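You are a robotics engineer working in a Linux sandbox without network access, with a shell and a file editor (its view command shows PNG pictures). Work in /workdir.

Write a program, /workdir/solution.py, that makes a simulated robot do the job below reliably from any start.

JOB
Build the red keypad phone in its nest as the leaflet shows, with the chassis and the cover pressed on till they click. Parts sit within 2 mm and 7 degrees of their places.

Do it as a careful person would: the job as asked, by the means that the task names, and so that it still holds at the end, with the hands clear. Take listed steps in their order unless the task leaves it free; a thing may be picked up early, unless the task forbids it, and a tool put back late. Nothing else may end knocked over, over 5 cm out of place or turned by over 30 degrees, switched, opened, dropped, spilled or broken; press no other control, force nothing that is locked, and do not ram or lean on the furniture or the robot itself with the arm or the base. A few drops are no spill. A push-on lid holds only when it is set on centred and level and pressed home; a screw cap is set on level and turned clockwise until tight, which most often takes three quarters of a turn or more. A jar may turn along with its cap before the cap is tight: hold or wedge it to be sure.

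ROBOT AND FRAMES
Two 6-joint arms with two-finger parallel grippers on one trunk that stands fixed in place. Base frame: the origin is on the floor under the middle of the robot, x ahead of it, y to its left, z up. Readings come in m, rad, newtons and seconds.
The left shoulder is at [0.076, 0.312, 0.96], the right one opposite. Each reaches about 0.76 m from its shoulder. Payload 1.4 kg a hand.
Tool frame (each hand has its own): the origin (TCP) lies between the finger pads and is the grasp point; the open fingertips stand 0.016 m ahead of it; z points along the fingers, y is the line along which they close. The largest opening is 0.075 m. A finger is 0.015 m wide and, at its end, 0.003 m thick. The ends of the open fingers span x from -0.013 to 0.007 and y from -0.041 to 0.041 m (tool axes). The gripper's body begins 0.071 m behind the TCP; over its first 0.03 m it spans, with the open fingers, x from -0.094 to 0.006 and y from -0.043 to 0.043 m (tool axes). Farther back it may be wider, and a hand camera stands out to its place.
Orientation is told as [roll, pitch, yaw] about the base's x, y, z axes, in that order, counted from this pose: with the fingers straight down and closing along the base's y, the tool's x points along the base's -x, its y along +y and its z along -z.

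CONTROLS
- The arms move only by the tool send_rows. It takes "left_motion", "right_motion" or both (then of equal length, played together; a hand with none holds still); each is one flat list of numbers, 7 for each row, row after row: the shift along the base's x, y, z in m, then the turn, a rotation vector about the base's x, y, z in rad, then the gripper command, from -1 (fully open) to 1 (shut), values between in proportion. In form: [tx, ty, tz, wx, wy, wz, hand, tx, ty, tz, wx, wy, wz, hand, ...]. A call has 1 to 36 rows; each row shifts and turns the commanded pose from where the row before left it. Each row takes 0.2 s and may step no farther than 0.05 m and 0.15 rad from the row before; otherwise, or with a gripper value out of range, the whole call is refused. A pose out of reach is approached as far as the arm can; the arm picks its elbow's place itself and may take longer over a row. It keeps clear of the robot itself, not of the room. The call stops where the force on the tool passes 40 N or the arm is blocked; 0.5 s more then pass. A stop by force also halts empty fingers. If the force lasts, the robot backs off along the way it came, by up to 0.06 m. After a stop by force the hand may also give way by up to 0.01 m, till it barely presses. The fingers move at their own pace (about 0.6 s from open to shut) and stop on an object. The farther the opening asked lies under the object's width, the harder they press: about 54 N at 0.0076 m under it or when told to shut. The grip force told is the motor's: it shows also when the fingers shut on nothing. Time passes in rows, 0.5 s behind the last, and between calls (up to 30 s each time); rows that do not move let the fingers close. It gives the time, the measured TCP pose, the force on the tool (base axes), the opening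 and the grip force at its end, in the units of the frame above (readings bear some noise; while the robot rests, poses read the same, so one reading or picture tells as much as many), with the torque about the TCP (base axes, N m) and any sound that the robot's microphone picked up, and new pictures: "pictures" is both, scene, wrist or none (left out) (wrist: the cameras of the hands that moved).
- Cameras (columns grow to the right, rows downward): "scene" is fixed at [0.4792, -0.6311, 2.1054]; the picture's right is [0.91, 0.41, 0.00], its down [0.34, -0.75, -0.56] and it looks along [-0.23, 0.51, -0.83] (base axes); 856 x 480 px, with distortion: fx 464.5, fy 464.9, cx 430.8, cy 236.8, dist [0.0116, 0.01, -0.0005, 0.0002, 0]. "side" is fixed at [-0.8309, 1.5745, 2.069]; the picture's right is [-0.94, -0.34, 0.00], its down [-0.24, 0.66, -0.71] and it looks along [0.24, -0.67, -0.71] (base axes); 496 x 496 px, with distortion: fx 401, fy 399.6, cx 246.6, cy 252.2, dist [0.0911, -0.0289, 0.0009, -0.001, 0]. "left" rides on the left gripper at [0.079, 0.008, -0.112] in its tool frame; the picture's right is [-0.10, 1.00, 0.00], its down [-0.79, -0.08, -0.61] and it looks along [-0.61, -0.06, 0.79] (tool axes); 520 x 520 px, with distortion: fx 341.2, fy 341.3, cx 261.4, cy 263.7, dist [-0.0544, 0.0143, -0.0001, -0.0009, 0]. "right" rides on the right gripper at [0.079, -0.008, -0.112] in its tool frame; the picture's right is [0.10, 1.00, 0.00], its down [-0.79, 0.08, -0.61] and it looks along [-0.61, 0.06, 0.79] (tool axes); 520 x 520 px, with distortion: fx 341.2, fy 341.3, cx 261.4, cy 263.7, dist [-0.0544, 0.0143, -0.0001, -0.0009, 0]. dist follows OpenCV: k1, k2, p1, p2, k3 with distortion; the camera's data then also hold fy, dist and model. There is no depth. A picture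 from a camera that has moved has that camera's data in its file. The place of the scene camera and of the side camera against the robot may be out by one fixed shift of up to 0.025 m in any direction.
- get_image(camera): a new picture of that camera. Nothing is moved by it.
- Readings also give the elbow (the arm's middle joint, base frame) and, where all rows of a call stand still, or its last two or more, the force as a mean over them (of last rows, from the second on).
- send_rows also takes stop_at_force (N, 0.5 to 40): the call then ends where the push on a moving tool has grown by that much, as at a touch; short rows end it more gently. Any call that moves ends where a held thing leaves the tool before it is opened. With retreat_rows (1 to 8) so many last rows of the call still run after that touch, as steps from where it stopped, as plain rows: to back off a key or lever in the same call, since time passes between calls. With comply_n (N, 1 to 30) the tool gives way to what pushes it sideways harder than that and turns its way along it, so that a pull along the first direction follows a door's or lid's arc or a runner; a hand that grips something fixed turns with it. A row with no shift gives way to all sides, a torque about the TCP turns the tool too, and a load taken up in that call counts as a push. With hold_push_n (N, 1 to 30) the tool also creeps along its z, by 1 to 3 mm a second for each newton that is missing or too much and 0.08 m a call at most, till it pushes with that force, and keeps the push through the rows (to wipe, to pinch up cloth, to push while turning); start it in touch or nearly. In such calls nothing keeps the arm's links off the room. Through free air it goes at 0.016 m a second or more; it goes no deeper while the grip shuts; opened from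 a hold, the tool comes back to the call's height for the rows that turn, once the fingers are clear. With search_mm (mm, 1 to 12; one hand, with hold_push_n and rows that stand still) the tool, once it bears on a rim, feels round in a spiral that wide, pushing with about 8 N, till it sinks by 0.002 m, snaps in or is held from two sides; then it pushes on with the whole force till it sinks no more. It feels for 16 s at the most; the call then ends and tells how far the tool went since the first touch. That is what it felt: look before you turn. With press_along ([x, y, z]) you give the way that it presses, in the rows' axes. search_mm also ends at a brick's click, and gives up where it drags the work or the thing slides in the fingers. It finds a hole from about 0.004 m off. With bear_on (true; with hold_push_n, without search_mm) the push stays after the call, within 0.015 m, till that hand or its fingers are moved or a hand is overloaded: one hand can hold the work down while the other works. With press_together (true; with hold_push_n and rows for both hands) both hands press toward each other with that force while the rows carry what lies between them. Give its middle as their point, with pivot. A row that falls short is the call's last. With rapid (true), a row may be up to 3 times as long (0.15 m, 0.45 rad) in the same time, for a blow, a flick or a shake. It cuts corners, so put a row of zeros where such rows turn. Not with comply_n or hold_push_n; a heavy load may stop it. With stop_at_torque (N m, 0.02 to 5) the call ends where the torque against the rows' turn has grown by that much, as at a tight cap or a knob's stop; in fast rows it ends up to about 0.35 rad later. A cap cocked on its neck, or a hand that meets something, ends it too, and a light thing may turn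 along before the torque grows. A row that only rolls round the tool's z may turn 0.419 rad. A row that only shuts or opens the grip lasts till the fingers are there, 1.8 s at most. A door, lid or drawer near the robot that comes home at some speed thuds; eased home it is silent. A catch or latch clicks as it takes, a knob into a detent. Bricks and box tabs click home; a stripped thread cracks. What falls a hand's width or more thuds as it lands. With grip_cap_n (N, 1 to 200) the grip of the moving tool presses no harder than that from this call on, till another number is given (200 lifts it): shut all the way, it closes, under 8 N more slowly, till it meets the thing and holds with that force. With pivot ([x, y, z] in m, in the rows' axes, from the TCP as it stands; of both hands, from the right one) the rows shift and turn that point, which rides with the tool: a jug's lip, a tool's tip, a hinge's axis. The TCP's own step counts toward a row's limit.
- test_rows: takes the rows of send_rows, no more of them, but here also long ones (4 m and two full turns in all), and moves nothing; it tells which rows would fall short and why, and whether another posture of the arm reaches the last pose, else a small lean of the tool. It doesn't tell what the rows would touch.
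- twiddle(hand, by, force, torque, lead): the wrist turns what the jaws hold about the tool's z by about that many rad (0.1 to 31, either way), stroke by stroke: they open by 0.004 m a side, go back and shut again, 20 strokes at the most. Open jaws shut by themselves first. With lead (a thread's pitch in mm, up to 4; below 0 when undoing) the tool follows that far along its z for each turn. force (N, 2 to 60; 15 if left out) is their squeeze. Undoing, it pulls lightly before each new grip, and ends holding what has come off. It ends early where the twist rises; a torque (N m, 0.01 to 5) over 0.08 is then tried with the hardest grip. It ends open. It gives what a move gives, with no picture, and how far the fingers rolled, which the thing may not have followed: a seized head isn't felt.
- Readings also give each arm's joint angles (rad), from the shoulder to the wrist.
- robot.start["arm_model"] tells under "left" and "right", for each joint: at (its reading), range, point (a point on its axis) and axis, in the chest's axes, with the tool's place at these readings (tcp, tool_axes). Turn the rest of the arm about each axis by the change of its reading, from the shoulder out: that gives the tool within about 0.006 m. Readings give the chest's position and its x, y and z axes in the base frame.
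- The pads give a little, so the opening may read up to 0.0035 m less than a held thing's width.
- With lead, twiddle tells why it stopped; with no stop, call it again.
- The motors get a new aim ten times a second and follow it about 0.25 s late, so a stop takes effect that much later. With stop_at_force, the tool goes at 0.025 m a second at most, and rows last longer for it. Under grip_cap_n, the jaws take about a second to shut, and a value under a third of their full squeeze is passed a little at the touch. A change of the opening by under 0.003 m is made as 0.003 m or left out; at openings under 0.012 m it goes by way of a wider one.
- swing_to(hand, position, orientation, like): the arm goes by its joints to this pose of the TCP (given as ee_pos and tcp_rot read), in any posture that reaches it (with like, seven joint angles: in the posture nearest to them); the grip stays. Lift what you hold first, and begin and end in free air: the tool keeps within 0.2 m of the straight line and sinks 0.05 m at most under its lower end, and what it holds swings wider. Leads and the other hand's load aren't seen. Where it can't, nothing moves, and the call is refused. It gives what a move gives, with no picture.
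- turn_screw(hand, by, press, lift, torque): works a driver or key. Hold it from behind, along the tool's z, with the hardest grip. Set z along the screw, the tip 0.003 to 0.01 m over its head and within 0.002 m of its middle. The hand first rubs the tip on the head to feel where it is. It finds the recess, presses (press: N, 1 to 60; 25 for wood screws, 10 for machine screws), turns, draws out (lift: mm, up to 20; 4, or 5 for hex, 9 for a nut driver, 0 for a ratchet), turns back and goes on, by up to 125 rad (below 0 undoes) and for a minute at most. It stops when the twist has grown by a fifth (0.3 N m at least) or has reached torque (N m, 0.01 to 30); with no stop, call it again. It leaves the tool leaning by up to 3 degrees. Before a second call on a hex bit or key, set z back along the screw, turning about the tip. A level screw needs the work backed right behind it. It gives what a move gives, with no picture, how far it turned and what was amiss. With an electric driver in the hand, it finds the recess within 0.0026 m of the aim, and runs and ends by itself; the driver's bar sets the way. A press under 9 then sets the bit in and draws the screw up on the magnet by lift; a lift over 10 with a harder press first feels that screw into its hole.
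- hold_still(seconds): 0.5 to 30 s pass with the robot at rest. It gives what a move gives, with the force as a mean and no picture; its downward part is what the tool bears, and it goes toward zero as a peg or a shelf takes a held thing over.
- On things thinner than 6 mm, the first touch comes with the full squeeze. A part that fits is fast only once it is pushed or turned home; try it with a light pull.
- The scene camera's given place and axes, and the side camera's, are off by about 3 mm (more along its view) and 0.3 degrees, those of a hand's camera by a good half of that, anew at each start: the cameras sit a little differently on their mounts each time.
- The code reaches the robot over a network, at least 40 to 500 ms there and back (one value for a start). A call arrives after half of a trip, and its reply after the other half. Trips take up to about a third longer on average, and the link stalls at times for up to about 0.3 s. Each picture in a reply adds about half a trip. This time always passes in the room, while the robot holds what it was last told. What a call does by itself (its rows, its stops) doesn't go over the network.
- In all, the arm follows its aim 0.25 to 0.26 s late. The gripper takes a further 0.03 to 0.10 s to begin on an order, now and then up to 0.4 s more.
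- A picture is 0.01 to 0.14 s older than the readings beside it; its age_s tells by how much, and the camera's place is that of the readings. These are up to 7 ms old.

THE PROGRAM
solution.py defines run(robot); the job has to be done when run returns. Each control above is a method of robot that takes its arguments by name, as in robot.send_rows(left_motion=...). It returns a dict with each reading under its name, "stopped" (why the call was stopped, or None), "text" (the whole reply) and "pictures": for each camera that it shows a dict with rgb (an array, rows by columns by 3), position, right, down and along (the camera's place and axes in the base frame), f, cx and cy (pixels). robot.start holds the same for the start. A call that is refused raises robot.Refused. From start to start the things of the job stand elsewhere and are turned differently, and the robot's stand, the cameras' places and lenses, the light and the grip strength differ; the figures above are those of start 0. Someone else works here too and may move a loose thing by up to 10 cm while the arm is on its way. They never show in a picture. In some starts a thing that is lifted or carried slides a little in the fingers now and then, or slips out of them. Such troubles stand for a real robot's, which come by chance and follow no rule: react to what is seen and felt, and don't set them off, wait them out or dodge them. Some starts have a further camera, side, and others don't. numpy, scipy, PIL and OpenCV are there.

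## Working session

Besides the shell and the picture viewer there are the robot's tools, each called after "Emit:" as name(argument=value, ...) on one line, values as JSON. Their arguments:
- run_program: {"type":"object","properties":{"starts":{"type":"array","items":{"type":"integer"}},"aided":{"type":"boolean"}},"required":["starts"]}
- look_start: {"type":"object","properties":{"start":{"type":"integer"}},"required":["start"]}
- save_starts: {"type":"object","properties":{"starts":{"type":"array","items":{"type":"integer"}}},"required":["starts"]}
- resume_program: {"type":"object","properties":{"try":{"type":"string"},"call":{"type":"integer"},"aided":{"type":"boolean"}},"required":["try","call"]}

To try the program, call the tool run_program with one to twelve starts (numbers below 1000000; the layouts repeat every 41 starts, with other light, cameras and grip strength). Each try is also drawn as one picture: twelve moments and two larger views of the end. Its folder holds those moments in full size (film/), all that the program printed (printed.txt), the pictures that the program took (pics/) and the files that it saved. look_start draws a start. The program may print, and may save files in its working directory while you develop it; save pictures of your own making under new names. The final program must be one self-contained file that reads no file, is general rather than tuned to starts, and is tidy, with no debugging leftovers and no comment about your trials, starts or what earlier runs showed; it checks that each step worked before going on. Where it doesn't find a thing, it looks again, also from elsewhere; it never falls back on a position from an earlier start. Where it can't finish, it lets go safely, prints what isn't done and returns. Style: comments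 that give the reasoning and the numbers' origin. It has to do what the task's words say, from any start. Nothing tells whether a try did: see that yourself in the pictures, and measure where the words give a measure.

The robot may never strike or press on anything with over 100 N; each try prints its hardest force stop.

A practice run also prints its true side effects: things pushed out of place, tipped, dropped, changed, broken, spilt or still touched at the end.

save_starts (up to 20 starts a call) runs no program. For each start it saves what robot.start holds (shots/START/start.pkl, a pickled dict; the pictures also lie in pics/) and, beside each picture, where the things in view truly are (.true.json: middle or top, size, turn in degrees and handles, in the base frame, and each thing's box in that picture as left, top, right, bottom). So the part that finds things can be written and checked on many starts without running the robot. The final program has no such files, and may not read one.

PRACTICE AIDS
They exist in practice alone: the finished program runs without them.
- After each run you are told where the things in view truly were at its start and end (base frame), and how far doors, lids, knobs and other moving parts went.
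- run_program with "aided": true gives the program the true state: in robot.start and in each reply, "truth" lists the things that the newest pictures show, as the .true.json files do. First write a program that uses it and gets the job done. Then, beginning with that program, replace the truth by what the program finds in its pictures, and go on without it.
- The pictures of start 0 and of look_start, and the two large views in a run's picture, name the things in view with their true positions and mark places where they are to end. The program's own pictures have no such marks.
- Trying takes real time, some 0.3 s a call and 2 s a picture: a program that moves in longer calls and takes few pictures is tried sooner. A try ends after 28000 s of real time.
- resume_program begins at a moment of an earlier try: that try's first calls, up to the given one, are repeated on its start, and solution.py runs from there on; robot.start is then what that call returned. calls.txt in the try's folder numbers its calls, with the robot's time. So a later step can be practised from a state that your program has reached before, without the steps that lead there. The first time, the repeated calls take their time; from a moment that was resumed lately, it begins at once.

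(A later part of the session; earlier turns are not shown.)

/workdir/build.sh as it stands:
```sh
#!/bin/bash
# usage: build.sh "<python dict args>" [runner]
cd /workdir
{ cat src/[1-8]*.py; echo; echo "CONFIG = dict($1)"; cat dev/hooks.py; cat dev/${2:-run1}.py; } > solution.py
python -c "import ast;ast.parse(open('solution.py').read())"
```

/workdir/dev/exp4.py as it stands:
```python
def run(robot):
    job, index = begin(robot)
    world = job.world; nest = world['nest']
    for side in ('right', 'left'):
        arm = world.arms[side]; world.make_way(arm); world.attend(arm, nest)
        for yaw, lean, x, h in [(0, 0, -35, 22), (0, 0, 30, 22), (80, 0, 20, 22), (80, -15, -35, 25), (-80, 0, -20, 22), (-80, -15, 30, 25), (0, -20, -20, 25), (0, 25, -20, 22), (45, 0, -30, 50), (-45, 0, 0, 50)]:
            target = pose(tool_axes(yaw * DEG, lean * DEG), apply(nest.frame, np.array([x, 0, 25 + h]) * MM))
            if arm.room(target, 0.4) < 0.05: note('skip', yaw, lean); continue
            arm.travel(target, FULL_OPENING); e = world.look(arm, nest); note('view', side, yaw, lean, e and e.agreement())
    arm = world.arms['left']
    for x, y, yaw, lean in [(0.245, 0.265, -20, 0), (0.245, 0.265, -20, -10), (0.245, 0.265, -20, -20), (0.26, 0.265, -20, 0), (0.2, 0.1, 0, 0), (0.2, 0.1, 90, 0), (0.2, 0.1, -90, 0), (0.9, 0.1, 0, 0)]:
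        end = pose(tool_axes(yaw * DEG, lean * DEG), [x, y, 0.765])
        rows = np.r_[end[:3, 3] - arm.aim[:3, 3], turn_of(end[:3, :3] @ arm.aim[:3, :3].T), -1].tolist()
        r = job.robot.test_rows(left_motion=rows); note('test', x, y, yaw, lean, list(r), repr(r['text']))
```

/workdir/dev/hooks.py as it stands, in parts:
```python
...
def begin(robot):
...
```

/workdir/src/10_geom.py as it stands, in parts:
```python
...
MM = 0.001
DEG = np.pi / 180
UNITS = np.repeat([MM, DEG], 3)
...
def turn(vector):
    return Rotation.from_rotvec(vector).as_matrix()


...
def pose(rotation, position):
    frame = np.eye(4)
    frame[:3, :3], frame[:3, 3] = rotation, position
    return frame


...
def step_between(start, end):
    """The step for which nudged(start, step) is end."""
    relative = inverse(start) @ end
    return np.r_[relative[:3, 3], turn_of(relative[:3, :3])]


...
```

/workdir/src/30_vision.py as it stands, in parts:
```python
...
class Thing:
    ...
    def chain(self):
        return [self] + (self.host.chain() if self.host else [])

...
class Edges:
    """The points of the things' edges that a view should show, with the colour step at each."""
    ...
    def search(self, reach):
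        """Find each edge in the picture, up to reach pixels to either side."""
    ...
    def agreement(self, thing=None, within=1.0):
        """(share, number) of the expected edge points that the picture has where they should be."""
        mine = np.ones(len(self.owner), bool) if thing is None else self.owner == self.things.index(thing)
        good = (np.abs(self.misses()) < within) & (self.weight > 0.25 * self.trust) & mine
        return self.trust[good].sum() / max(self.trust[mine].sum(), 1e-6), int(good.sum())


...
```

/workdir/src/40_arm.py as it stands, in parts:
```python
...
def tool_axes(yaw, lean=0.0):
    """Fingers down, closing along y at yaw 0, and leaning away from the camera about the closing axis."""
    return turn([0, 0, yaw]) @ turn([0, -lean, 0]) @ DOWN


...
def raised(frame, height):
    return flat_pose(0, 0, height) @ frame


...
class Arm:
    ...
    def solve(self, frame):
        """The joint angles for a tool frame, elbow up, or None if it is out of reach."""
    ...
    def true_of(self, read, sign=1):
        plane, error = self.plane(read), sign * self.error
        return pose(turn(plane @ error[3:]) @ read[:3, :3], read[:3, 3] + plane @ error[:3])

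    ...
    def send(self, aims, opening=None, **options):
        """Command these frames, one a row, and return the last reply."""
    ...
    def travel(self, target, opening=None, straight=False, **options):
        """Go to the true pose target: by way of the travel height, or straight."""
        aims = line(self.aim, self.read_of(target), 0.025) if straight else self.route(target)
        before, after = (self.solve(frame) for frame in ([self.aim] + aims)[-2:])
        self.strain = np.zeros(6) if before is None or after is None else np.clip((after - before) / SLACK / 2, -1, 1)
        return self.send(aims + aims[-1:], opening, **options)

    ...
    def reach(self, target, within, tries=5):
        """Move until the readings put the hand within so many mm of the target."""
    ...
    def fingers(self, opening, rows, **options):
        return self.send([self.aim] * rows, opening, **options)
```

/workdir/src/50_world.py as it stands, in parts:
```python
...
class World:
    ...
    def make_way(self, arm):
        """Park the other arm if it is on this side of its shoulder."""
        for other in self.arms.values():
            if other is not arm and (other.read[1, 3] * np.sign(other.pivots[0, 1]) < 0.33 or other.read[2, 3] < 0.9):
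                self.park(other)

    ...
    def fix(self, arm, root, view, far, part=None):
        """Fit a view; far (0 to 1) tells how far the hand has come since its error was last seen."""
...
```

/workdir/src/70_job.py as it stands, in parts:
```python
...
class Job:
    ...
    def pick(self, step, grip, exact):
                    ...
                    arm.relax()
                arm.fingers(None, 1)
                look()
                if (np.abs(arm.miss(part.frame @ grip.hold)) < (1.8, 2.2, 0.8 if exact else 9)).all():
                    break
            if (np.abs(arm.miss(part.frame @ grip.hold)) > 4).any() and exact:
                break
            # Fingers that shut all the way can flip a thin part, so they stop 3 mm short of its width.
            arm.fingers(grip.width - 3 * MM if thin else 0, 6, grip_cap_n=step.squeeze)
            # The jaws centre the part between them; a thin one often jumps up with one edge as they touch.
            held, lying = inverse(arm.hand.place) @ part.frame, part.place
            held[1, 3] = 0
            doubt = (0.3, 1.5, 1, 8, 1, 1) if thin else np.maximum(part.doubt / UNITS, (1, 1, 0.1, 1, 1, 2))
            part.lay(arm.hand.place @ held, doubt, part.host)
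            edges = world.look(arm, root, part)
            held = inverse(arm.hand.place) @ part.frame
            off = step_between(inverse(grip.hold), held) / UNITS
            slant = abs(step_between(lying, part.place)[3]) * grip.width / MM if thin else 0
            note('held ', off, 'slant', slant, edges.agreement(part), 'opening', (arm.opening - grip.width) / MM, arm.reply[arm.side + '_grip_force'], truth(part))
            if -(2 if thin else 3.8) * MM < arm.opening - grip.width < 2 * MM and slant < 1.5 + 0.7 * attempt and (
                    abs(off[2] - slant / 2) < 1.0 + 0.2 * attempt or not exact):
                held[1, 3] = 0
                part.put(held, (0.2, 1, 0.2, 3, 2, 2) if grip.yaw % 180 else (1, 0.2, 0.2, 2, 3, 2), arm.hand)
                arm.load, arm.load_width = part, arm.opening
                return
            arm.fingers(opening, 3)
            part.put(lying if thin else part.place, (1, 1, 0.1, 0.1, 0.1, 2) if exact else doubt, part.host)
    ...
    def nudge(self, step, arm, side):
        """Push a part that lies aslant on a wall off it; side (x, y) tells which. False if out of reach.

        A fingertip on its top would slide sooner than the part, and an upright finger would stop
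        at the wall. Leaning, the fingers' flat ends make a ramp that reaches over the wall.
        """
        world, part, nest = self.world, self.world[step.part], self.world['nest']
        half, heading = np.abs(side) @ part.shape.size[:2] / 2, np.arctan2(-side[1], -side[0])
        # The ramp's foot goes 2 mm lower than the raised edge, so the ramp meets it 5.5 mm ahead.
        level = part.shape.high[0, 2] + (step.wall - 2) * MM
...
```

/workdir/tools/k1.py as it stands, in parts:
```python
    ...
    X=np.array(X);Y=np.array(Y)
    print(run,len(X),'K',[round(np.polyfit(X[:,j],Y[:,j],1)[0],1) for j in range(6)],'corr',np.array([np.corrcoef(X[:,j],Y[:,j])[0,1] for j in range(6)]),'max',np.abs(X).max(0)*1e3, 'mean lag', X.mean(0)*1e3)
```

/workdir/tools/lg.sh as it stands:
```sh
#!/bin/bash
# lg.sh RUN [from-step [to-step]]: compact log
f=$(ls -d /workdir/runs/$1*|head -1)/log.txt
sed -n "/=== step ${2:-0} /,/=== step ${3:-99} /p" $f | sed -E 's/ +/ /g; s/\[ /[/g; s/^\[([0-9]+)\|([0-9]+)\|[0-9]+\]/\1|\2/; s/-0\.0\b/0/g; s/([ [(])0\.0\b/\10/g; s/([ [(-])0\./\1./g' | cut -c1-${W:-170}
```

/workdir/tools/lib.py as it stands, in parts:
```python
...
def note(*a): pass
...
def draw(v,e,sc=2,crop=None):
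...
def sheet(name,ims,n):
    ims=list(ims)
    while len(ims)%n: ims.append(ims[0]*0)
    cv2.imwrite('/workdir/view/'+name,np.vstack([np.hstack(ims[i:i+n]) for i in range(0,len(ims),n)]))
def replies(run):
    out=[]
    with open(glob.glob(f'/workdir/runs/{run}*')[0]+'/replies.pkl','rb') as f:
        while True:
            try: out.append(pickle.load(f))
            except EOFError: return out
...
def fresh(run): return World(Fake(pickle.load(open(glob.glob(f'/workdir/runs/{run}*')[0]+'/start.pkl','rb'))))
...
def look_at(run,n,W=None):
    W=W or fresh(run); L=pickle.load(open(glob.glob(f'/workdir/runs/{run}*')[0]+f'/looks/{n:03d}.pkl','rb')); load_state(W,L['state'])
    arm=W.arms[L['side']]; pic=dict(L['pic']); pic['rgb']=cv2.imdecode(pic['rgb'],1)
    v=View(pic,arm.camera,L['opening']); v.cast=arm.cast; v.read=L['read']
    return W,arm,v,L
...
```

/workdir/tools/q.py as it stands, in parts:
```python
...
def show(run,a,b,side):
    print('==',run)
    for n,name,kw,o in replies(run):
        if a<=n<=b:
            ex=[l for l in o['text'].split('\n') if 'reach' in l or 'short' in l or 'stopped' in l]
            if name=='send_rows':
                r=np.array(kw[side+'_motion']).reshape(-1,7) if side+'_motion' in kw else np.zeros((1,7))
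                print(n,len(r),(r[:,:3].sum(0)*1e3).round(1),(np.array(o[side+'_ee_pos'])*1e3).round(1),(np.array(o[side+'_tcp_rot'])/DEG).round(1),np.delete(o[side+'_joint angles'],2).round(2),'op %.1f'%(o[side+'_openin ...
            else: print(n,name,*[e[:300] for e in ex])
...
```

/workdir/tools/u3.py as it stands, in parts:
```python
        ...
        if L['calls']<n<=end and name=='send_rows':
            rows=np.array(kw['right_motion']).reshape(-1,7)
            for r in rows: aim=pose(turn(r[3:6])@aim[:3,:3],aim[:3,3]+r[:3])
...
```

```bash
cd /workdir && cat > tools/w1.py <<'E'
from lib import *
import collections
G=collections.defaultdict(list)
for run in sorted(glob.glob('/workdir/runs/03[68]_*'))+sorted(glob.glob('/workdir/runs/029_*')):
    R=[r for r in replies(run.split('/')[-1]) if r[1]=='send_rows']
    for (n0,_,k0,a),(n,_,kw,b) in zip(R,R[1:]):
        side='left' if 'left_motion' in kw else 'right'
        r=np.array(kw[side+'_motion']).reshape(-1,7)
        if np.abs(r[:,:6]).max()>0: continue
        d=(np.array(b[side+'_ee_pos'])-a[side+'_ee_pos'])*1e3; do=(b[side+'_opening']-a[side+'_opening'])*1e3
        loaded=max(a[side+'_grip_force'],b[side+'_grip_force'])>2
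        kind=('same' if abs(do)<.5 else 'close' if do<0 else 'open')+('_load' if loaded else '_free')+('_cap' if 'grip_cap_n' in kw else '')
        G[kind].append((np.linalg.norm(d),*d,b['clock']-a['clock']))
for k,v in sorted(G.items()):
    v=np.array(v); print(k,len(v),'pcts',np.percentile(v[:,0],[10,25,50,75,90,97]).round(1),'mean',v[:,1:4].mean(0).round(1),'sd',v[:,1:4].std(0).round(1),'dt',np.median(v[:,4]).round(1))
E
python tools/w1.py; cat runs/032_start45/printed.txt 2>/dev/null | head -5; grep -h open runs/03[12]_start*/printed.txt | cut -c1-140 | head -12
```

```text
close_free_cap 7 pcts [1.3 1.6 2.3 3.1 3.6 4. ] mean [ 0.7 -0.1  1. ] sd [1.2 0.8 1.9] dt 4.7
close_load_cap 137 pcts [0.2 0.4 0.9 1.5 2.1 3.7] mean [ 0.  -0.  -0.1] sd [1.  0.5 1.4] dt 3.1
open_free 13 pcts [0.9 1.5 2.1 4.  4.4 5.2] mean [0.6 0.4 1.5] sd [1.1 0.9 1.9] dt 1.7
open_load 136 pcts [0.1 0.2 0.4 0.8 1.4 1.6] mean [-0.   0.  -0.1] sd [0.4 0.4 0.6] dt 1.5
same_free 121 pcts [0.  0.1 0.1 0.4 0.9 1.4] mean [-0. -0. -0.] sd [0.3 0.3 0.4] dt 0.9
same_load 14 pcts [0.  0.1 0.1 0.5 0.8 0.9] mean [-0.  -0.1  0.1] sd [0.3 0.2 0.1] dt 1.1
right g.15 mean [  3.1 -82.6  70.2] sd 0.05 0.18 0.03 step 0.02 0.04 0.03 hit 0 0 of 36 open [ 0.3 -0.1 -0.4]
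right g.4 mean [  3.4 -82.4  69.2] sd 0.08 0.08 0.23 step 0.03 0.06 0.09 hit 0 0 of 36 open [-0.1  0.1  0.1]
right g.15 mean [ 17.0 -28.4  20.0] sd 0.11 0.23 0.07 step 0.03 0.06 0.02 hit 0 0 of 36 open [-0.7 -0.6  0.1]
right g.4 mean [ 16.8 -28.1  19.8] sd 0.06 0.04 0.07 step 0.02 0.03 0.02 hit 0 0 of 36 open [0.1 0.0 0.0]
right g.8 mean [ 16.6 -28.3  19.4] sd 0.14 0.14 0.11 step 0.04 0.04 0.03 hit 0 0 of 36 open [-0.1  0.0  0.0]
right peck mean [ 16.2 -28.6  18.8] sd 0.09 0.05 0.20 step 0.02 0.02 0.06 hit 0 0 of 36 open [-0.3  0.2  0.2]
right wiggle mean [ 16.4 -28.4  18.9] sd 0.06 0.17 0.05 step 0.04 0.07 0.03 hit 0 0 of 36 open [0.0 0.1 0.0]
left g.15 mean [ 0.0 -0.1  0.5] sd 0.46 0.69 1.06 step 0.37 0.58 0.47 hit 0 6 of 36 open [ 0.2  0.3 -0.1]
left g.4 mean [-0.0  0.0  0.1] sd 0.64 0.43 0.57 step 0.58 0.44 0.57 hit 8 14 of 36 open [-0.1  0.0 -0.2]
left g.8 mean [ 0.0 -0.0  0.0] sd 0.67 0.66 0.81 step 0.80 0.87 0.96 hit 3 13 of 36 open [ 0.3 -0.1  0.3]
left peck mean [ 0.1 -0.1  0.2] sd 0.81 0.73 0.82 step 0.64 0.66 0.65 hit 5 8 of 36 open [-0.3  0.1 -0.8]
left wiggle mean [-0.1  0.0  0.1] sd 0.65 0.52 0.67 step 0.76 0.57 0.68 hit 3 9 of 36 open [0.3 0.1 0.3]
```

```bash
cd /workdir && cat > tools/w2.py <<'E'
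from lib import *
import collections
G=collections.defaultdict(list)
for run in sorted(glob.glob('/workdir/runs/038_*'))+sorted(glob.glob('/workdir/runs/029_*')):
    run=run.split('/')[-1]; W=fresh(run); aim={s:a.read.copy() for s,a in W.arms.items()}; prev=None
    for n,name,kw,b in replies(run):
        if name!='send_rows': continue
        side='left' if 'left_motion' in kw else 'right'; arm=W.arms[side]
        r=np.array(kw[side+'_motion']).reshape(-1,7); before=arm.read; o0=arm.opening; f0=arm.reply[side+'_grip_force']
        for row in r: aim[side]=pose(turn(row[3:6])@aim[side][:3,:3],aim[side][:3,3]+row[:3])
        arm.note(b)
        if b['stopped'] or 'out of reach' in b['text']: aim[side]=arm.read.copy(); continue
        if np.abs(r[:,:6]).max()>0: continue
        do=(arm.opening-o0)*1e3; loaded=max(f0,b[side+'_grip_force'])>2
        kind=('same' if abs(do)<.5 else 'close' if do<0 else 'open')+('_load' if loaded else '_free')
        q=[arm.solve(x) for x in (aim[side],before,arm.read)]
        if any(x is None for x in q): continue
        G[kind].append(np.r_[(q[0]-q[1])*1e3,(q[2]-q[1])*1e3,(aim[side]-before)[:3,3]*1e3,(arm.read-before)[:3,3]*1e3,do])
for k,v in sorted(G.items()):
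    v=np.array(v); print(k,len(v))
    print('  joint corr',np.array([np.corrcoef(v[:,j],v[:,6+j])[0,1] for j in range(6)]),'slope',np.array([np.polyfit(v[:,j],v[:,6+j],1)[0] for j in range(6)]),'sd move',v[:,6:12].std(0),'sd lag',v[:,:6].std(0),'mean lag',v[:,:6].mean(0))
pickle.dump(dict(G),open('/tmp/G.pkl','wb'))
E
python tools/w2.py
```

```text
close_free 7
  joint corr [ 0.72  0.33 -0.32 -0.27  0.79  0.8 ] slope [ 0.28  0.16 -0.38 -0.25  0.45  0.63] sd move [1.48 4.8  6.89 4.71 2.56 2.92] sd lag [3.77 9.88 5.92 5.16 4.54 3.72] mean lag [-0.1  -2.11 -3.98  0.8  -0.51  0.63]
close_load 133
  joint corr [0.33 0.2  0.21 0.13 0.43 0.61] slope [0.11 0.06 0.07 0.08 0.2  0.41] sd move [1.19 2.87 5.02 7.77 2.35 2.53] sd lag [ 3.49  8.78 13.79 12.76  5.07  3.79] mean lag [ 1.55 -0.97 -1.82  1.1   1.33  1.01]
open_free 13
  joint corr [0.19 0.71 0.22 0.35 0.69 0.52] slope [0.06 0.32 0.07 0.1  0.24 0.32] sd move [1.34 4.15 6.15 5.76 3.62 1.89] sd lag [ 4.23  9.04 20.   20.85 10.26  3.1 ] mean lag [  0.37  -8.4  -10.76   8.79   0.28   0.36]
open_load 134
  joint corr [ 0.26  0.1  -0.02 -0.07  0.1   0.2 ] slope [ 0.09  0.03 -0.01 -0.02  0.04  0.09] sd move [0.86 1.62 3.19 3.5  1.44 0.96] sd lag [2.44 6.11 9.71 9.59 3.83 2.08] mean lag [ 0.75  0.17 -1.1   1.    0.8   0.22]
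same_free 117
  joint corr [0.17 0.11 0.11 0.04 0.07 0.12] slope [0.03 0.01 0.01 0.   0.01 0.02] sd move [0.73 0.89 1.89 1.57 0.98 0.81] sd lag [ 4.08 13.06 16.33 20.1   6.71  4.55] mean lag [ 1.8  -1.35 -1.75 -1.28  0.81  2.05]
same_load 1
 ** On entry to DLASCL parameter number  4 had an illegal value
numpy/lib/_function_base_impl.py:3057: RuntimeWarning: Degrees of freedom <= 0 for slice
  c = cov(x, y, rowvar, dtype=dtype)
numpy/lib/_function_base_impl.py:2914: RuntimeWarning: divide by zero encountered in divide
  c *= np.true_divide(1, fact)
numpy/lib/_function_base_impl.py:2914: RuntimeWarning: invalid value encountered in multiply
  c *= np.true_divide(1, fact)
numpy/lib/_polynomial_impl.py:674: RuntimeWarning: invalid value encountered in divide
  lhs /= scale
Traceback (most recent call last):
  File "/workdir/tools/w2.py", line 21, in <module>
    print('  joint corr',np.array([np.corrcoef(v[:,j],v[:,6+j])[0,1] for j in range(6)]),'slope',np.array([np.polyfit(v[:,j],v[:,6+j],1)[0] for j in range(6)]),'sd move',v[:,6:12].std(0),'sd lag',v[:,:6].std(0),'mean lag',v[:,:6].mean(0))
                                                                                                           ~~~~~~~~~~^^^^^^^^^^^^^^^^^^^
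numpy.linalg.LinAlgError: SVD did not converge in Linear Least Squares
```

```bash
cd /workdir && for d in runs/038_*; do echo $d $(stat -c %y $d/start.pkl $d/log.txt $d/film.png | cut -c12-19); done; nproc; cat > tools/w3.py <<'E'
from lib import *
for run in sys.argv[1:]:
    R=replies(run); cpu=[]; t=0
    for n,name,kw,o in R:
        if name!='send_rows': continue
        k=len(kw.get('left_motion',kw.get('right_motion')))/7
        cpu.append(o['clock']-t-k*.2-.5); t=o['clock']
    cpu=np.array(cpu); print(run,'clock',t,'extra',cpu.sum().round(),'median',np.median(cpu).round(2),'>1s',(cpu>1).sum(),cpu[cpu>1].sum().round(),'>5s',(cpu>5).sum(),cpu[cpu>5].sum().round())
G=pickle.load(open('/tmp/G.pkl','rb')); v=np.array(sum((G[k] for k in G if 'same' not in k),[]))
for lo,hi in((-60,-20),(-20,-14),(-14,-10),(-10,0),(0,7),(7,14),(14,20),(20,60)):
    m=(v[:,-1]>lo)&(v[:,-1]<=hi)
    if m.any(): print(lo,hi,m.sum(),'rms',np.sqrt((v[m,15:18]**2).mean(0)).round(1))
E
python tools/w3.py 038_start48 038_start54
```

```text
runs/038_start41 15:48:10 16:11:47 00:00:00
runs/038_start43 15:48:45 16:04:33 00:00:00
runs/038_start48 15:48:12 16:31:11 00:00:00
runs/038_start49 15:48:43 15:58:40 00:00:00
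runs/038_start54 15:48:12 16:24:22 00:00:00
runs/038_start57 15:48:11 15:54:37 00:00:00
2
038_start48 clock 1581.0 extra 715.0 median 0.2 >1s 164 543.0 >5s 25 222.0
038_start54 clock 1428.3 extra 782.0 median 0.6 >1s 199 589.0 >5s 26 211.0Traceback (most recent call last):
  File "/workdir/tools/w3.py", line 9, in <module>
    G=pickle.load(open('/tmp/G.pkl','rb')); v=np.array(sum((G[k] for k in G if 'same' not in k),[]))
                  ~~~~^^^^^^^^^^^^^^^^^^^
FileNotFoundError: [Errno 2] No such file or directory: '/tmp/G.pkl'
```

```bash
cd /workdir && for n in 010 030 050 070 090 110 130 150 170 190 210 230 250; do echo -n "$n $(stat -c %y runs/038_start48/looks/$n.pkl | cut -c12-19) $(grep -m1 -o "^\[[0-9]*|$((10#$n))|" runs/038_start48/log.txt); "; done; sed -i 's/^for k,v in sorted(G.items()):/pickle.dump(dict(G),open("\/tmp\/G.pkl","wb"))\nfor k,v in []:/' tools/w2.py; python tools/w2.py; python tools/w3.py;  tools/lg.sh 038_start48 | grep -v -e ' pick ' -e 'over ' | cut -c1-125 | head -120 | tail -n +1 | grep -v -e hover -e '^[0-9|]* *at '
```

```text
010 15:51:09 [14|10|; 030 15:54:46 [74|30|; 050 15:57:32 [153|50|; 070 15:59:59 [208|70|; 090 16:03:01 ; 110 16:06:46 [327|110|; 130 16:09:52 [378|130|; 150 16:13:24 [432|150|; 170 16:17:05 [500|170|; 190 16:20:02 [548|190|; 210 16:25:04 [656|210|; 230 16:27:10 [737|230|; 250 16:30:01 [785|250|; -60 -20 9 rms [3.1 0.9 4.2]
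-20 -14 5 rms [1.6 0.5 2.2]
-14 -10 80 rms [0.6 0.5 1.1]
-10 0 46 rms [0.5 0.5 0.4]
0 7 55 rms [0.5 0.5 0.7]
7 14 74 rms [0.3 0.2 0.3]
14 20 6 rms [0.6 0.6 1.3]
20 60 7 rms [0.8 0.4 1.1]
7|6 === step 0 face shell
9|6 grip left 0 0 direct
14|10 held [.7 -.1 .8 -.8 -.4 .2] slant 0 (.67 300) opening -.60 17.50 T[279 222 10 y-78 t1]
21|13 down [-.3 -.3 .8 .2 -.1 -.2] slid [0 -.1 0 -.5 0 -.1] (.98 437) T[434 10 9 y-90 t0]
26|14 reply: left hand out of reach, approached as far as the arm can: row 5 (row 5: the arm can't take that pose from this p
26|15 rest [-.3 -.4 .5 0 .3 -.2] lift .46 [8.4 6.1 6.8 6.4 5.7] .94 T[434 10 8 y-90 t0]
26|15 === step 1 microphone
27|15 grip left 90 15 direct
39|19 held [.1 .2 -.3 0 0 .1] slant 0 (1 42) opening -1.00 33.60 T[514 230 11 y-78 t2]
40|20 weak look nest None
40|20 TROUBLE the nest is not where it was T[448 -57 37 y-90 t5]
42|21 stage [2.0 1.6 -2.4 .1 0 -.5] T[377 -3 28 y-120 t4]
43|21 stage [-.4 2.0 -2.7 .1 0 -.1] T[377 -3 28 y-120 t4]
47|22 staged [.3 -1.3 0 0 0 .1] (1 75) T[362 9 0 y-121 t0]
50|22 grip right 180 0 direct
67|27 held [-1.1 -.1 -2.5 -.1 -.3 .2] slant 0 (.78 49) opening -.60 10.90 T[363 10 2 y-121 t0]
74|30 held [.1 0 1.1 .1 .1 -.1] slant 0 (.6 38) opening -.60 10.30 T[363 10 0 y-121 t0]
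90|35 down [-.5 -.2 1.3 -.1 -.1 -.1] slid [-.1 0 0 -.2 .4 -.1] (.53 34) T[434 -44 11 y-90 t1]
95|37 rest [0 .4 -.2 .5 1.1 -.1] lift -.08 [10.3 8.3 7.9 8.6 7.9] .79 T[435 -44 9 y-90 t0]
95|37 === step 2 earpiece
97|37 grip left 0 0 direct
126|43 held [.9 0 .4 .1 -.2 .5] slant 0 (1 51) opening -.90 14.20 T[496 313 11 y-78 t1]
133|46 down [-.8 .4 .9 .3 .9 0] slid [-.1 0 0 .1 .5 -.1] (.92 46) T[435 65 11 y-90 t1]
138|48 rest [-2.4 -.2 1.1 .7 16.2 .9] lift 2.47 [10.3 8.0 8.9 8.2 9.1] .63 T[434 65 9 y-90 t16]
153|50 ramp [-1 0] left [-.2 1.2 1.8] T[434 65 9 y-90 t16]
167|52 rest [.5 -.1 -.1 .2 -2.1 .6] lift .10 [10.1 8.4 8.1 8.3 8.2] .74 T[433 63 9 y-89 t0]
167|52 === step 3 keypad
168|52 grip left 0 5 direct
180|57 held [-.1 0 -1.3 0 -.4 .1] slant 0 (1 160) opening -.70 11.20 T[450 217 10 y-78 t0]
189|60 held [-1.0 0 .4 .1 0 0] slant 0 (1 161) opening -.70 9.70 T[449 217 10 y-78 t0]
196|63 down [-.1 -.4 .3 .2 .1 .2] slid [0 0 0 0 0 .1] (.99 160) T[433 -13 10 y-90 t0]
201|64 reply: left hand out of reach, approached as far as the arm can: row 5 (row 5: the arm can't take that pose from this 
201|65 weak look nest (.37 231)
201|65 rest [-.3 -.4 .1 -.7 .2 -.1] lift .23 [7.4 5.9 5.8 5.8 5.9] .68 T[433 -13 9 y-90 t0]
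201|65 === step 4 display
202|65 grip left 0 5 direct
207|69 held [1.3 0 2.3 .4 -.6 -.4] slant 0 (1 108) opening -.40 11.70 T[429 298 10 y-78 t1]
229|73 held [.3 .1 -.5 1.0 -.5 -.8] slant 0 (.95 106) opening -.70 12.50 T[430 298 10 y-78 t3]
236|76 down [-.3 1.0 .6 .1 -.3 .2] slid [.1 .1 0 .5 -.6 .2] (.98 107) T[435 35 11 y-89 t2]
241|78 rest [-.1 -.4 -.1 .7 0 .6] lift .01 [9.2 7.9 8.6 7.7 7.7] .94 T[434 34 9 y-90 t0]
241|78 === step 5 main board
242|78 grip left 0 5 direct
247|82 held [0 -.1 1.3 -.5 -.2 0] slant .48 (.97 226) opening -.80 12.00 T[364 241 10 y-78 t1]
260|85 held [-.7 -.1 1.2 -.5 0 -.1] slant .26 (.98 224) opening -.80 10.60 T[364 241 10 y-78 t0]
272|89 down [.2 -.2 .1 -.2 0 0] slid [0 0 0 .1 -.4 0] (.98 196) T[433 11 14 y-91 t0]
277|91 weak look nest (.41 218)
277|91 rest [-.2 -.5 -.1 -.5 -.2 -.3] lift .02 [7.4 5.1 4.6 5.0 5.8] .72 T[433 11 14 y-90 t0]
277|91 === step 6 chassis
278|91 grip left 0 5 direct
279|92 weak look chassis None
279|92 TROUBLE the chassis is not where it was T[271 -62 0 y-68 t0]
281|93 make out chassis .52 [269.9 -61.9 739.5] -67.91 .82 .86
281|93 make out chassis .52 [269.9 -60.0 740.0] 23.57 .05 .40
281|93 make out chassis .52 [268.5 -58.9 740.0] 112.40 .31 .85
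281|93 make out chassis .52 [268.5 -60.5 740.0] -157.99 .05 .41
281|93 make out chassis .17 [175.2 -27.8 740.0] -89.80 .14 .93
281|93 make out chassis .17 [175.2 -24.1 740.0] -2.53 .05 .64
281|93 make out chassis .17 [173.2 -24.7 740.0] 86.20 .09 .90
281|93 make out chassis .17 [174.2 -26.8 740.0] -179.48 .12 .64
281|93 make out chassis .12 [176.0 -55.8 740.1] -90.05 .34 .88
281|93 make out chassis .12 [173.5 -56.7 740.0] -5.88 .05 .66
281|93 make out chassis .12 [173.9 -55.7 740.0] 87.18 .11 .88
281|93 make out chassis .12 [174.5 -53.6 740.0] -179.91 .07 .64
281|94 weak look chassis None
282|94 grip left 0 10 direct
288|98 held [-.5 -.2 .2 -.5 .3 -.1] slant 0 (.64 271) opening -.40 24.10 T[271 -62 0 y-68 t0]
295|101 down [1.8 3.2 1.8 .5 -.7 0] slid [0 -.1 0 .7 -.1 0] (.61 240) T[437 10 16 y-90 t0]
301|103 down [1.3 -.3 .1 0 -.3 0] slid [0 0 0 .9 -.1 .2] (.59 234) T[433 10 13 y-91 t1]
305|104 weak look nest (.44 239)
306|105 rest [.5 -.3 -.1 -.6 -.1 1.2] lift -.02 [5.1 2.9 3.0 2.9 3.5] .96 T[434 10 13 y-89 t0]
313|106 touch [1.1 1.0 -1.3]
314|106 push 7.40 16.00
315|106 push 13.60 32.00
316|106 push 17.50 48.00
317|106 reply: heard: snap
317|106 push 23.00 64.00
319|107 pressed [.4 0 -.7 0 0 1.2] T[434 10 12 y-89 t0]
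319|107 === step 7 vibration motor
322|107 grip right 90 20 staged
328|111 held [-1.1 1.3 3.3 .3 .3 .3] slant 0 (.63 26) opening -.90 31.30 T[594 -264 10 y-98 t0]
330|112 stage [.8 .8 2.2 .2 -.1 0] T[361 9 22 y-31 t1]
334|113 staged [-.3 -1.9 -.1 0 0 -.4] (.69 79) T[362 11 0 y-31 t0]
336|113 grip left 0 0 direct
346|117 held [.2 -.4 -.9 -.1 .2 .7] slant 0 (.63 48) opening -.70 11.30 T[362 10 1 y-31 t0]
358|121 down [.8 .9 1.6 .2 .4 0] slid [0 0 0 .4 -.7 -.5] (.97 50) T[434 28 21 y-89 t1]
363|123 rest [.2 .1 .6 -4.9 -1.5 -1.7] lift 1.37 [7.2 4.2 4.9 5.3 6.0] .68 T[434 28 19 y-89 t0]
363|123 === step 8 torch lamp
365|123 grip right 90 20 direct
370|127 held [-.2 3.5 1.9 0 .4 -.1] slant 0 (.69 33) opening -.90 15.10 T[599 -221 12 y-98 t0]
378|130 held [0 1.8 -.3 -.3 -.1 -.5] slant 0 (.71 39) opening -.90 17.40 T[601 -219 10 y-97 t2]
390|134 down [.7 0 .4 .4 .2 0] slid [0 0 0 -.4 0 0] (.75 26) T[449 61 19 y-87 t2]
395|135 reply: right hand out of reach, approached as far as the arm can: row 4 (row 4: the arm can't take that pose from thi
395|136 rest [.5 .4 .5 1.4 -.1 .9] lift .56 [11.2 9.7 9.7 9.7 9.7] .96 T[449 61 19 y-88 t0]
395|136 === step 9 camera
398|136 grip right 90 25 staged
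408|141 held [.7 2.2 4.4 .1 .7 .5] slant 0 (.28 13) opening -.10 11.90 T[603 -179 11 y-99 t12]
410|142 stage [.6 2.2 3.6 .6 -.1 .1] T[361 8 20 y-32 t11]
414|143 staged [-.5 -3.5 -.1 0 0 -1.0] (.5 40) T[360 8 0 y-31 t0]
416|143 grip left 90 5 direct
422|147 held [-.3 .7 1.3 -.4 -.1 -.2] slant 0 (.31 22) opening -.70 10.10 T[359 8 0 y-31 t0]
432|150 held [-.4 1.1 .9 0 -.3 0] slant 0 (.49 18) opening -.70 10.00 T[359 9 0 y-31 t0]
449|155 down [0 -.4 2.0 -.4 -.2 .3] slid [0 .6 0 -.8 -.1 0] (.29 20) T[426 61 19 y-89 t1]
455|156 slide [.3 -.5 2.0 -.1 0 .1] slid [0 .4 0 -1.0 -.2 .1] (.34 21) T[426 60 19 y-89 t1]
461|157 slide [.3 -.8 1.8 -.2 -.1 .3] slid [0 .1 0 -1.3 -.2 .1] (.58 27) T[426 60 19 y-89 t1]
467|159 down [.8 0 1.6 .2 -.3 -.1] slid [0 .6 0 -.8 -.2 .1] (.31 21) T[426 60 19 y-89 t1]
472|161 rest [.6 0 .8 .2 -1.4 -.5] lift .95 [8.5 6.8 7.0 7.3 7.0] .84 T[426 60 19 y-89 t0]
472|161 === step 10 aerial
474|161 grip right 180 0 direct
490|166 held [-.3 .1 -.9 -.1 0 0] slant 0 (.65 44) opening -.50 11.40 T[529 -240 10 y-98 t0]
497|169 down [-.5 -.5 2.2 0 0 .3] slid [.1 0 0 .1 -.1 .1] (.61 42) T[434 -43 21 y-89 t1]
500|170 slide [-.3 -.2 .9 0 1.1 -.1] slid [.1 0 0 .1 .8 .1] (.83 51) T[435 -43 19 y-89 t1]
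```

```bash
cd /workdir && cat > tools/w4.py <<'E'
from lib import *
ims=[]
for spec in sys.argv[1:]:
    run,n=spec.split(':'); n=int(n)
    for far in (.12,1):
        W,arm,v,L=look_at(run,n); root=W[L['root']]; t0=time.time()
        e=W.fix(arm,root,v,far)
        print(spec,far,e and e.agreement(),(step_between(arm.true_of(v.read),arm.hand.place)/UNITS).round(1),'%.1fs'%(time.time()-t0))
    if e is None: e=Edges(v,W.known,[t for t in W.known if root in t.chain()]); e.search(3)
    ims.append(draw(v,e,1))
sheet('p.png',ims,3)
E
python tools/w4.py 038_start43:102 038_start49:62 038_start48:20 038_start48:65 038_start48:91 038_start48:104
```

```text
038_start43:102 0.12 (np.float64(0.5343796748809233), 279) [-14.7 -12.9 -12.    0.2  -1.2  -0. ] 6.1s
038_start43:102 1 (np.float64(0.7913518256808271), 388) [-11.2 -11.3 -19.    3.6  -2.6  -0. ] 6.4s
038_start49:62 0.12 None [0. 0. 0. 0. 0. 0.] 1.7s
038_start49:62 1 (np.float64(0.5498986937470026), 353) [ 16.3 -13.4  10.5   1.7   4.7   1. ] 2.2s
038_start48:20 0.12 None [0. 0. 0. 0. 0. 0.] 1.1s
038_start48:20 1 (np.float64(0.9289309084068672), 606) [-17.9 -17.   -5.1   2.1   0.3  -0.5] 1.6s
038_start48:65 0.12 None [0. 0. 0. 0. 0. 0.] 1.8s
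038_start48:65 1 None [0. 0. 0. 0. 0. 0.] 2.0s
038_start48:91 0.12 (np.float64(0.7093391022882136), 361) [  7.1 -13.8   8.6   0.    0.3  -0.2] 2.1s
038_start48:91 1 (np.float64(0.8923158480495982), 452) [  6.5 -13.9  12.5   1.6   1.6  -0.1] 2.7s
038_start48:104 0.12 (np.float64(0.44345497476665463), 237) [ 3.5  2.8  0.7 -0.2  0.1 -0.3] 4.2s
038_start48:104 1 None [0. 0. 0. 0. 0. 0.] 4.2s
```

View /workdir/view/p.png

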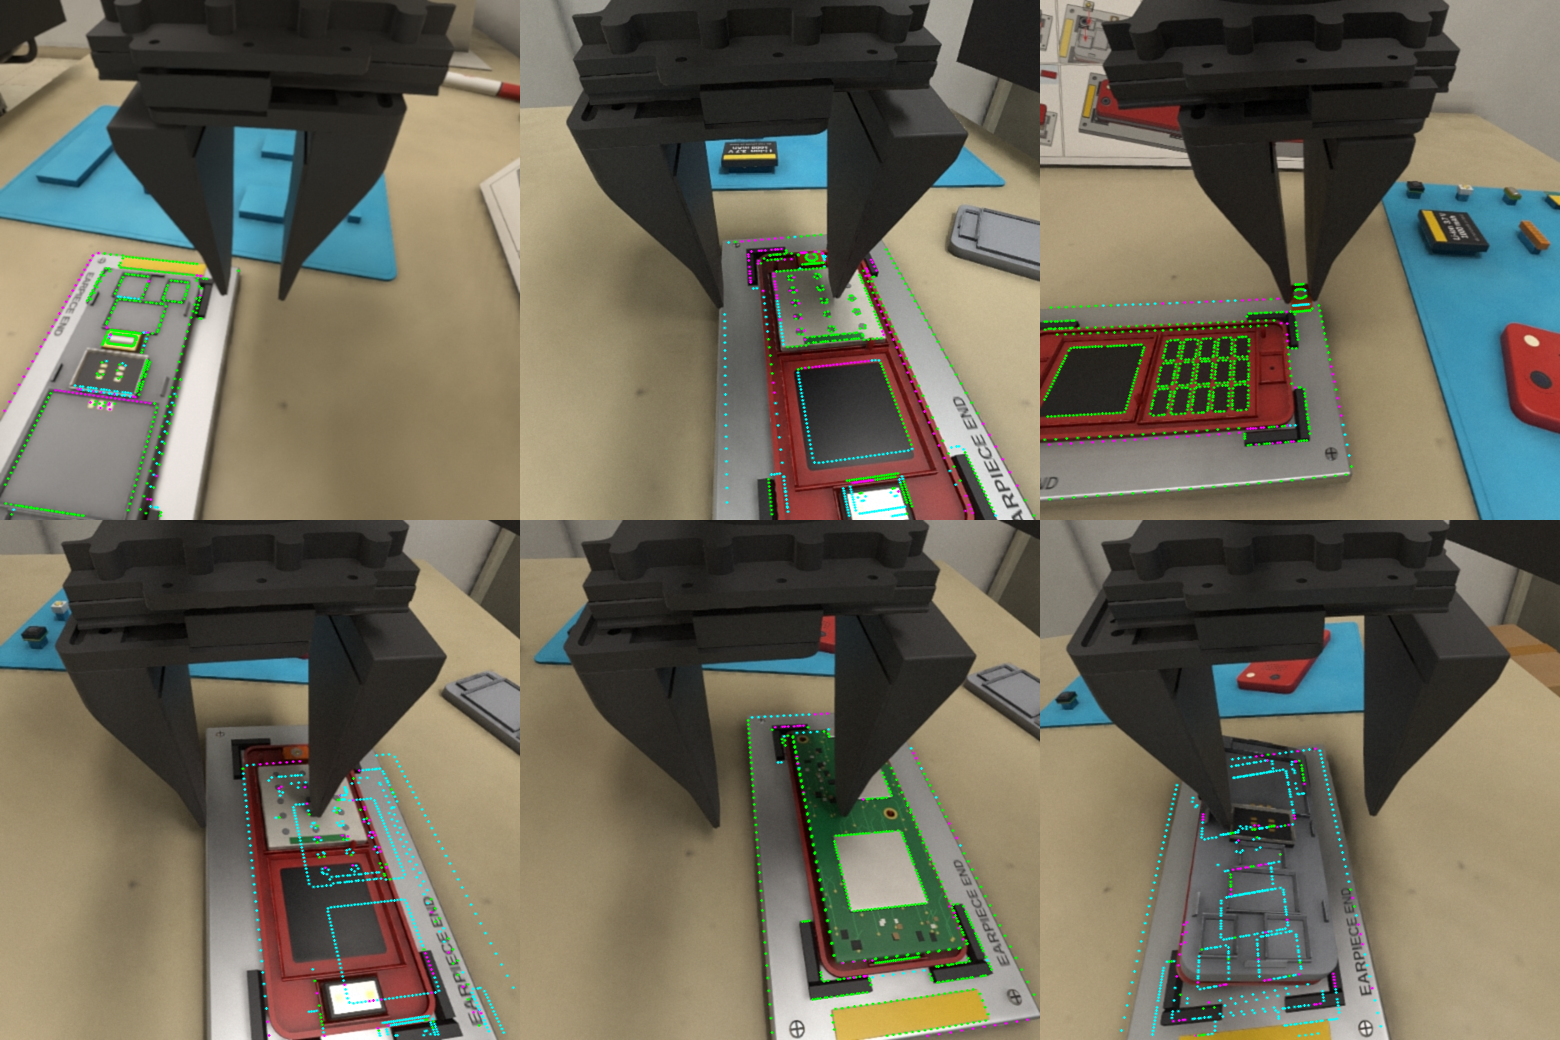

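```bash
cd /workdir && tools/lg.sh 038_start54 5 7 | grep -v -e ' pick ' -e 'over ' -e '^[0-9|]* *at ' | cut -c1-135 | head -24; tools/lg.sh 038_start48 12 | grep -v -e 'over ' -e '^[0-9|]* *at ' | cut -c1-135
```

```text
154|64 === step 5 main board
155|64 grip left 0 10 direct
163|68 held [.3 0 .6 0 0 -.2] slant .01 (.99 208) opening -.60 14.40 T[387 158 10 y-98 t0]
170|71 down [0 -.6 -.4 -.2 -.4 .1] slid [0 0 0 .1 -.1 0] (.98 187) T[433 -39 14 y-90 t0]
175|72 reply: left hand out of reach, approached as far as the arm can: row 3 (row 3: the arm can't take that pose from this posture; s
175|73 rest [-.5 -.6 -.1 -.4 0 .1] lift -.01 [10.7 9.2 8.6 8.5 9.3] .73 T[433 -39 14 y-90 t0]
175|73 === step 6 chassis
177|73 grip right 180 0 direct
206|79 held [-.4 -.1 .4 .3 0 -.1] slant 0 (.61 244) opening -.40 23.10 T[405 -385 0 y-173 t0]
213|82 down [-.8 2.4 3.5 .3 1.4 -.6] slid [1.4 -.1 .1 .1 2.1 -.3] (.64 224) T[436 -38 16 y-90 t1]
217|83 slide [-.4 .2 3.4 0 -.5 -.3] slid [1.5 -.1 .1 .1 2.0 -.3] (.64 227) T[434 -39 14 y-90 t2]
223|84 slide [-.6 -.4 2.7 .1 -.1 .2] slid [1.5 -.1 .1 .3 2.0 -.3] (.65 232) T[433 -39 14 y-90 t1]
227|86 down [.7 -1.0 2.5 -.1 .1 0] slid [1.5 -.1 .1 .1 2.2 -.3] (.62 222) T[433 -40 14 y-90 t1]
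233|87 slide [.2 -.4 2.7 -.2 -.1 -.1] slid [1.5 -.1 0 .3 2.2 -.3] (.66 233) T[434 -39 14 y-90 t1]
236|88 slide [.1 -.2 2.6 0 0 0] slid [1.5 -.1 0 .4 2.2 -.3] (.66 235) T[434 -39 14 y-90 t1]
241|90 rest [.6 -.2 1.6 -1.0 2.0 0] lift 3.87 [5.0 3.8 5.3 4.6 4.6] .96 T[434 -40 12 y-90 t2]
249|92 ramp [-1 0] left [.4 -.8 -.6] T[434 -40 12 y-90 t2]
260|92 TROUBLE it is out of reach T[434 -40 12 y-90 t2]
262|92 grip right 180 0 direct
274|96 held [-.1 -.1 -.3 -.6 .2 .3] slant 0 (.65 237) opening -.40 21.70 T[435 -41 12 y-89 t1]
280|99 down [1.0 .8 3.3 -.1 -.3 .1] slid [.1 -.1 0 .1 0 0] (.66 234) T[435 -40 14 y-90 t2]
286|100 slide [-.7 .8 3.1 .1 -.1 0] slid [0 -.1 0 .1 .1 0] (.65 235) T[435 -38 14 y-90 t1]
292|101 slide [-.5 .2 2.9 -.1 0 -.1] slid [0 -.1 0 .1 .2 0] (.63 226) T[434 -38 14 y-90 t1]
298|103 down [.5 -.6 1.6 .2 -.4 -.4] slid [0 -.1 0 .2 .2 0] (.68 236) T[433 -39 12 y-90 t2]
537|184 === step 12 test card
538|184 grip right 90 20 direct
539|185 pick [.3 .8 26.9] (.94 137) .96
540|186 pick [.6 -.8 -.1] (.91 132) .92
542|187 pick [.7 -.8 -.2] (.93 135) .88
543|188 held [-.2 1.6 3.1 2.1 .7 .1] slant .45 (.94 59) opening -.90 9.20 T[587 -310 10 y-99 t3]
544|189 pick [1.2 -.1 -3.1] (.89 129) .88
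548|190 pick [.3 .1 .4] (.89 130) .90
549|191 held [-.1 .5 -1.1 1.1 .4 -.2] slant .27 (.99 82) opening -.90 9.20 T[587 -310 10 y-99 t2]
642|206 rest [.9 .5 -.4 -.2 -.2 .3] lift -.45 [10.3 10.0 9.9 9.9 10.0] .99 T[434 12 22 y-89 t0]
642|206 === step 13 small battery
643|206 grip right 180 5 direct
644|207 pick [-.6 -1.8 27.3] (.93 112) .98
645|208 pick [1.4 1.5 3.9] (.97 116) .98
647|209 pick [0 -2.5 .6] (.98 118) .98
656|210 pick [.2 -.2 0] (.97 117) .98
657|211 held [-.3 -.1 -1.3 -.3 .1 .2] slant 0 (.92 90) opening -1.10 19.70 T[538 -178 10 y-98 t1]
658|212 pick [.6 .1 2.2] (.94 117) .98
665|213 pick [-.3 -.4 .1] (.93 117) .98
666|214 held [.1 -.1 1.7 0 0 .2] slant 0 (.92 92) opening -.70 15.80 T[537 -178 10 y-98 t0]
667|215 pick [0 .1 -1.4] (.95 122) .98
678|216 pick [-.3 .8 2.6] (.94 118) .98
685|217 pick [-.2 -.6 .1] (.94 121) .98
686|218 held [-.3 -.1 2.3 -.1 .1 .2] slant 0 (.9 86) opening -.70 19.00 T[537 -178 10 y-98 t0]
687|219 pick [.4 -.1 -2.1] (.94 119) .98
694|220 pick [.4 -.2 -.6] (.94 120) .98
695|221 held [-.3 -.2 1.6 -.2 0 0] slant 0 (.92 91) opening -.70 19.30 T[537 -178 10 y-98 t0]
696|222 pick [.3 .1 -1.6] (.95 122) .98
696|222 TROUBLE the fingers get no hold on the small battery T[537 -178 10 y-98 t0]
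698|222 grip right 180 10 direct
699|223 pick [-.6 1.9 20.6] (.95 120) .98
700|224 pick [-.4 -.3 9.9] (.93 92) .98
707|225 pick [-.1 -.5 -.9] (.95 80) .97
718|226 pick [1.0 .6 -.6] (.92 75) .97
719|227 held [-.8 -.2 1.5 .1 .3 -.2] slant 0 (.92 53) opening -1.10 18.40 T[536 -177 10 y-98 t0]
720|228 pick [.7 -.1 -1.5] (.95 81) .97
731|229 pick [-.3 -.3 2.0] (.94 79) .97
737|230 pick [.1 0 .6] (.95 81) .96
738|231 held [-.5 -.2 -3.2 -.2 .2 .2] slant 0 (.99 66) opening -1.10 18.90 T[537 -177 11 y-98 t0]
739|232 pick [0 -.4 4.6] (.94 79) .97
742|233 pick [-.1 .7 .6] (.96 82) .97
743|234 held [.9 -.2 -2.3 .1 0 .1] slant 0 (.95 61) opening -1.10 18.30 T[538 -178 10 y-98 t0]
744|235 pick [-.8 -.1 2.3] (.97 85) .97
750|236 pick [-.4 .2 .5] (.97 84) .97
751|237 held [.4 -.2 0 0 0 0] slant 0 (.97 60) opening -1.10 19.40 T[538 -178 10 y-98 t0]
762|241 down [.2 1.7 1.3 .6 .1 -.5] slid [0 -.1 0 .3 -.2 -.3] (.87 62) T[436 -18 21 y-89 t1]
768|242 slide [-.1 -.1 .7 -.1 -.6 .1] slid [0 -.1 0 .1 -.6 -.2] (.88 58) T[434 -18 20 y-88 t1]
773|244 rest [-.1 -.1 .3 .1 0 -.3] lift .26 [10.5 8.8 7.7 8.6 8.7] .85 T[434 -18 19 y-89 t0]
773|244 === step 14 battery cover
774|244 grip right 180 5 direct
775|245 pick [-5.8 .2 26.5] (.98 109) .86
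776|246 pick [.6 -.2 9.7] (.98 113) .85
778|247 pick [.6 -.4 .6] (.99 105) .84
779|248 held [-.9 .1 .4 .1 .1 .2] slant 0 (.99 91) opening -.40 24.30 T[403 -216 3 y-115 t0]
786|251 down [-1.0 .3 2.2 .1 -.1 0] slid [.1 0 -.1 .1 .3 0] (.86 84) T[434 10 23 y-89 t0]
788|252 slide [-.8 -.1 .5 .1 0 0] slid [0 0 -.1 0 .3 0] (.89 88) T[433 10 22 y-89 t0]
792|252 reply: right hand out of reach, approached as far as the arm can: row 3 (row 3: the arm can't take that pose from this posture;
793|254 rest [-.8 .1 -.7 0 .1 .2] lift -.67 [9.1 6.4 6.5 6.2 4.6] .80 T[434 11 20 y-89 t0]
798|255 touch [-2.6 -3.1 2.8]
799|255 push 5.10 16.00
800|255 push 10.30 32.00
801|255 reply: heard: snap
801|255 push 15.10 48.00
803|256 pressed [-.7 .5 -1.1 0 0 .3] T[434 10 19 y-89 t0]
803|256 === step 15 end
```

```bash
cd /workdir && cat > dev/exp12.py <<'E'
def run(robot):
    job, index = begin(robot); W = job.world
    a = W.arms['right']; W.make_way(a)
    def z(): return (a.read - h)[:3, 3] / MM
    def show(name, E):
        E = np.array(E); print(name, 'z', E[:, 2], 'sd', E[3:].std(0), flush=True)
    for p, yaw in (((0.538, -0.178), 82), ((0.434, 0.01), 90)):
        h = pose(tool_axes(yaw * DEG, 5 * DEG), [*p, 0.83])
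        a.travel(h, 0.05, pictures='none'); a.reach(h, (1, 1, 1), 6)
        for name, d, rows, opt in (('12', 0.012, 3, {}), ('4', 0.004, 2, {}), ('12cap', 0.012, 6, dict(grip_cap_n=15)), ('4cap', 0.004, 3, {})):
            for dz in (0.006, -0.006):
                a.send([raised(a.aim, dz)] * 2, pictures='none'); E = [z()]
                for k in range(12):
                    a.fingers(0.05 - d * (k % 2 == 0), rows, pictures='none', **opt); E.append(z())
                show(f'{name} {dz}', E)
        a.fingers(0.05, 2, grip_cap_n=200, pictures='none')
E
./build.sh "most=1500" exp12
```

```text
(no output)
```

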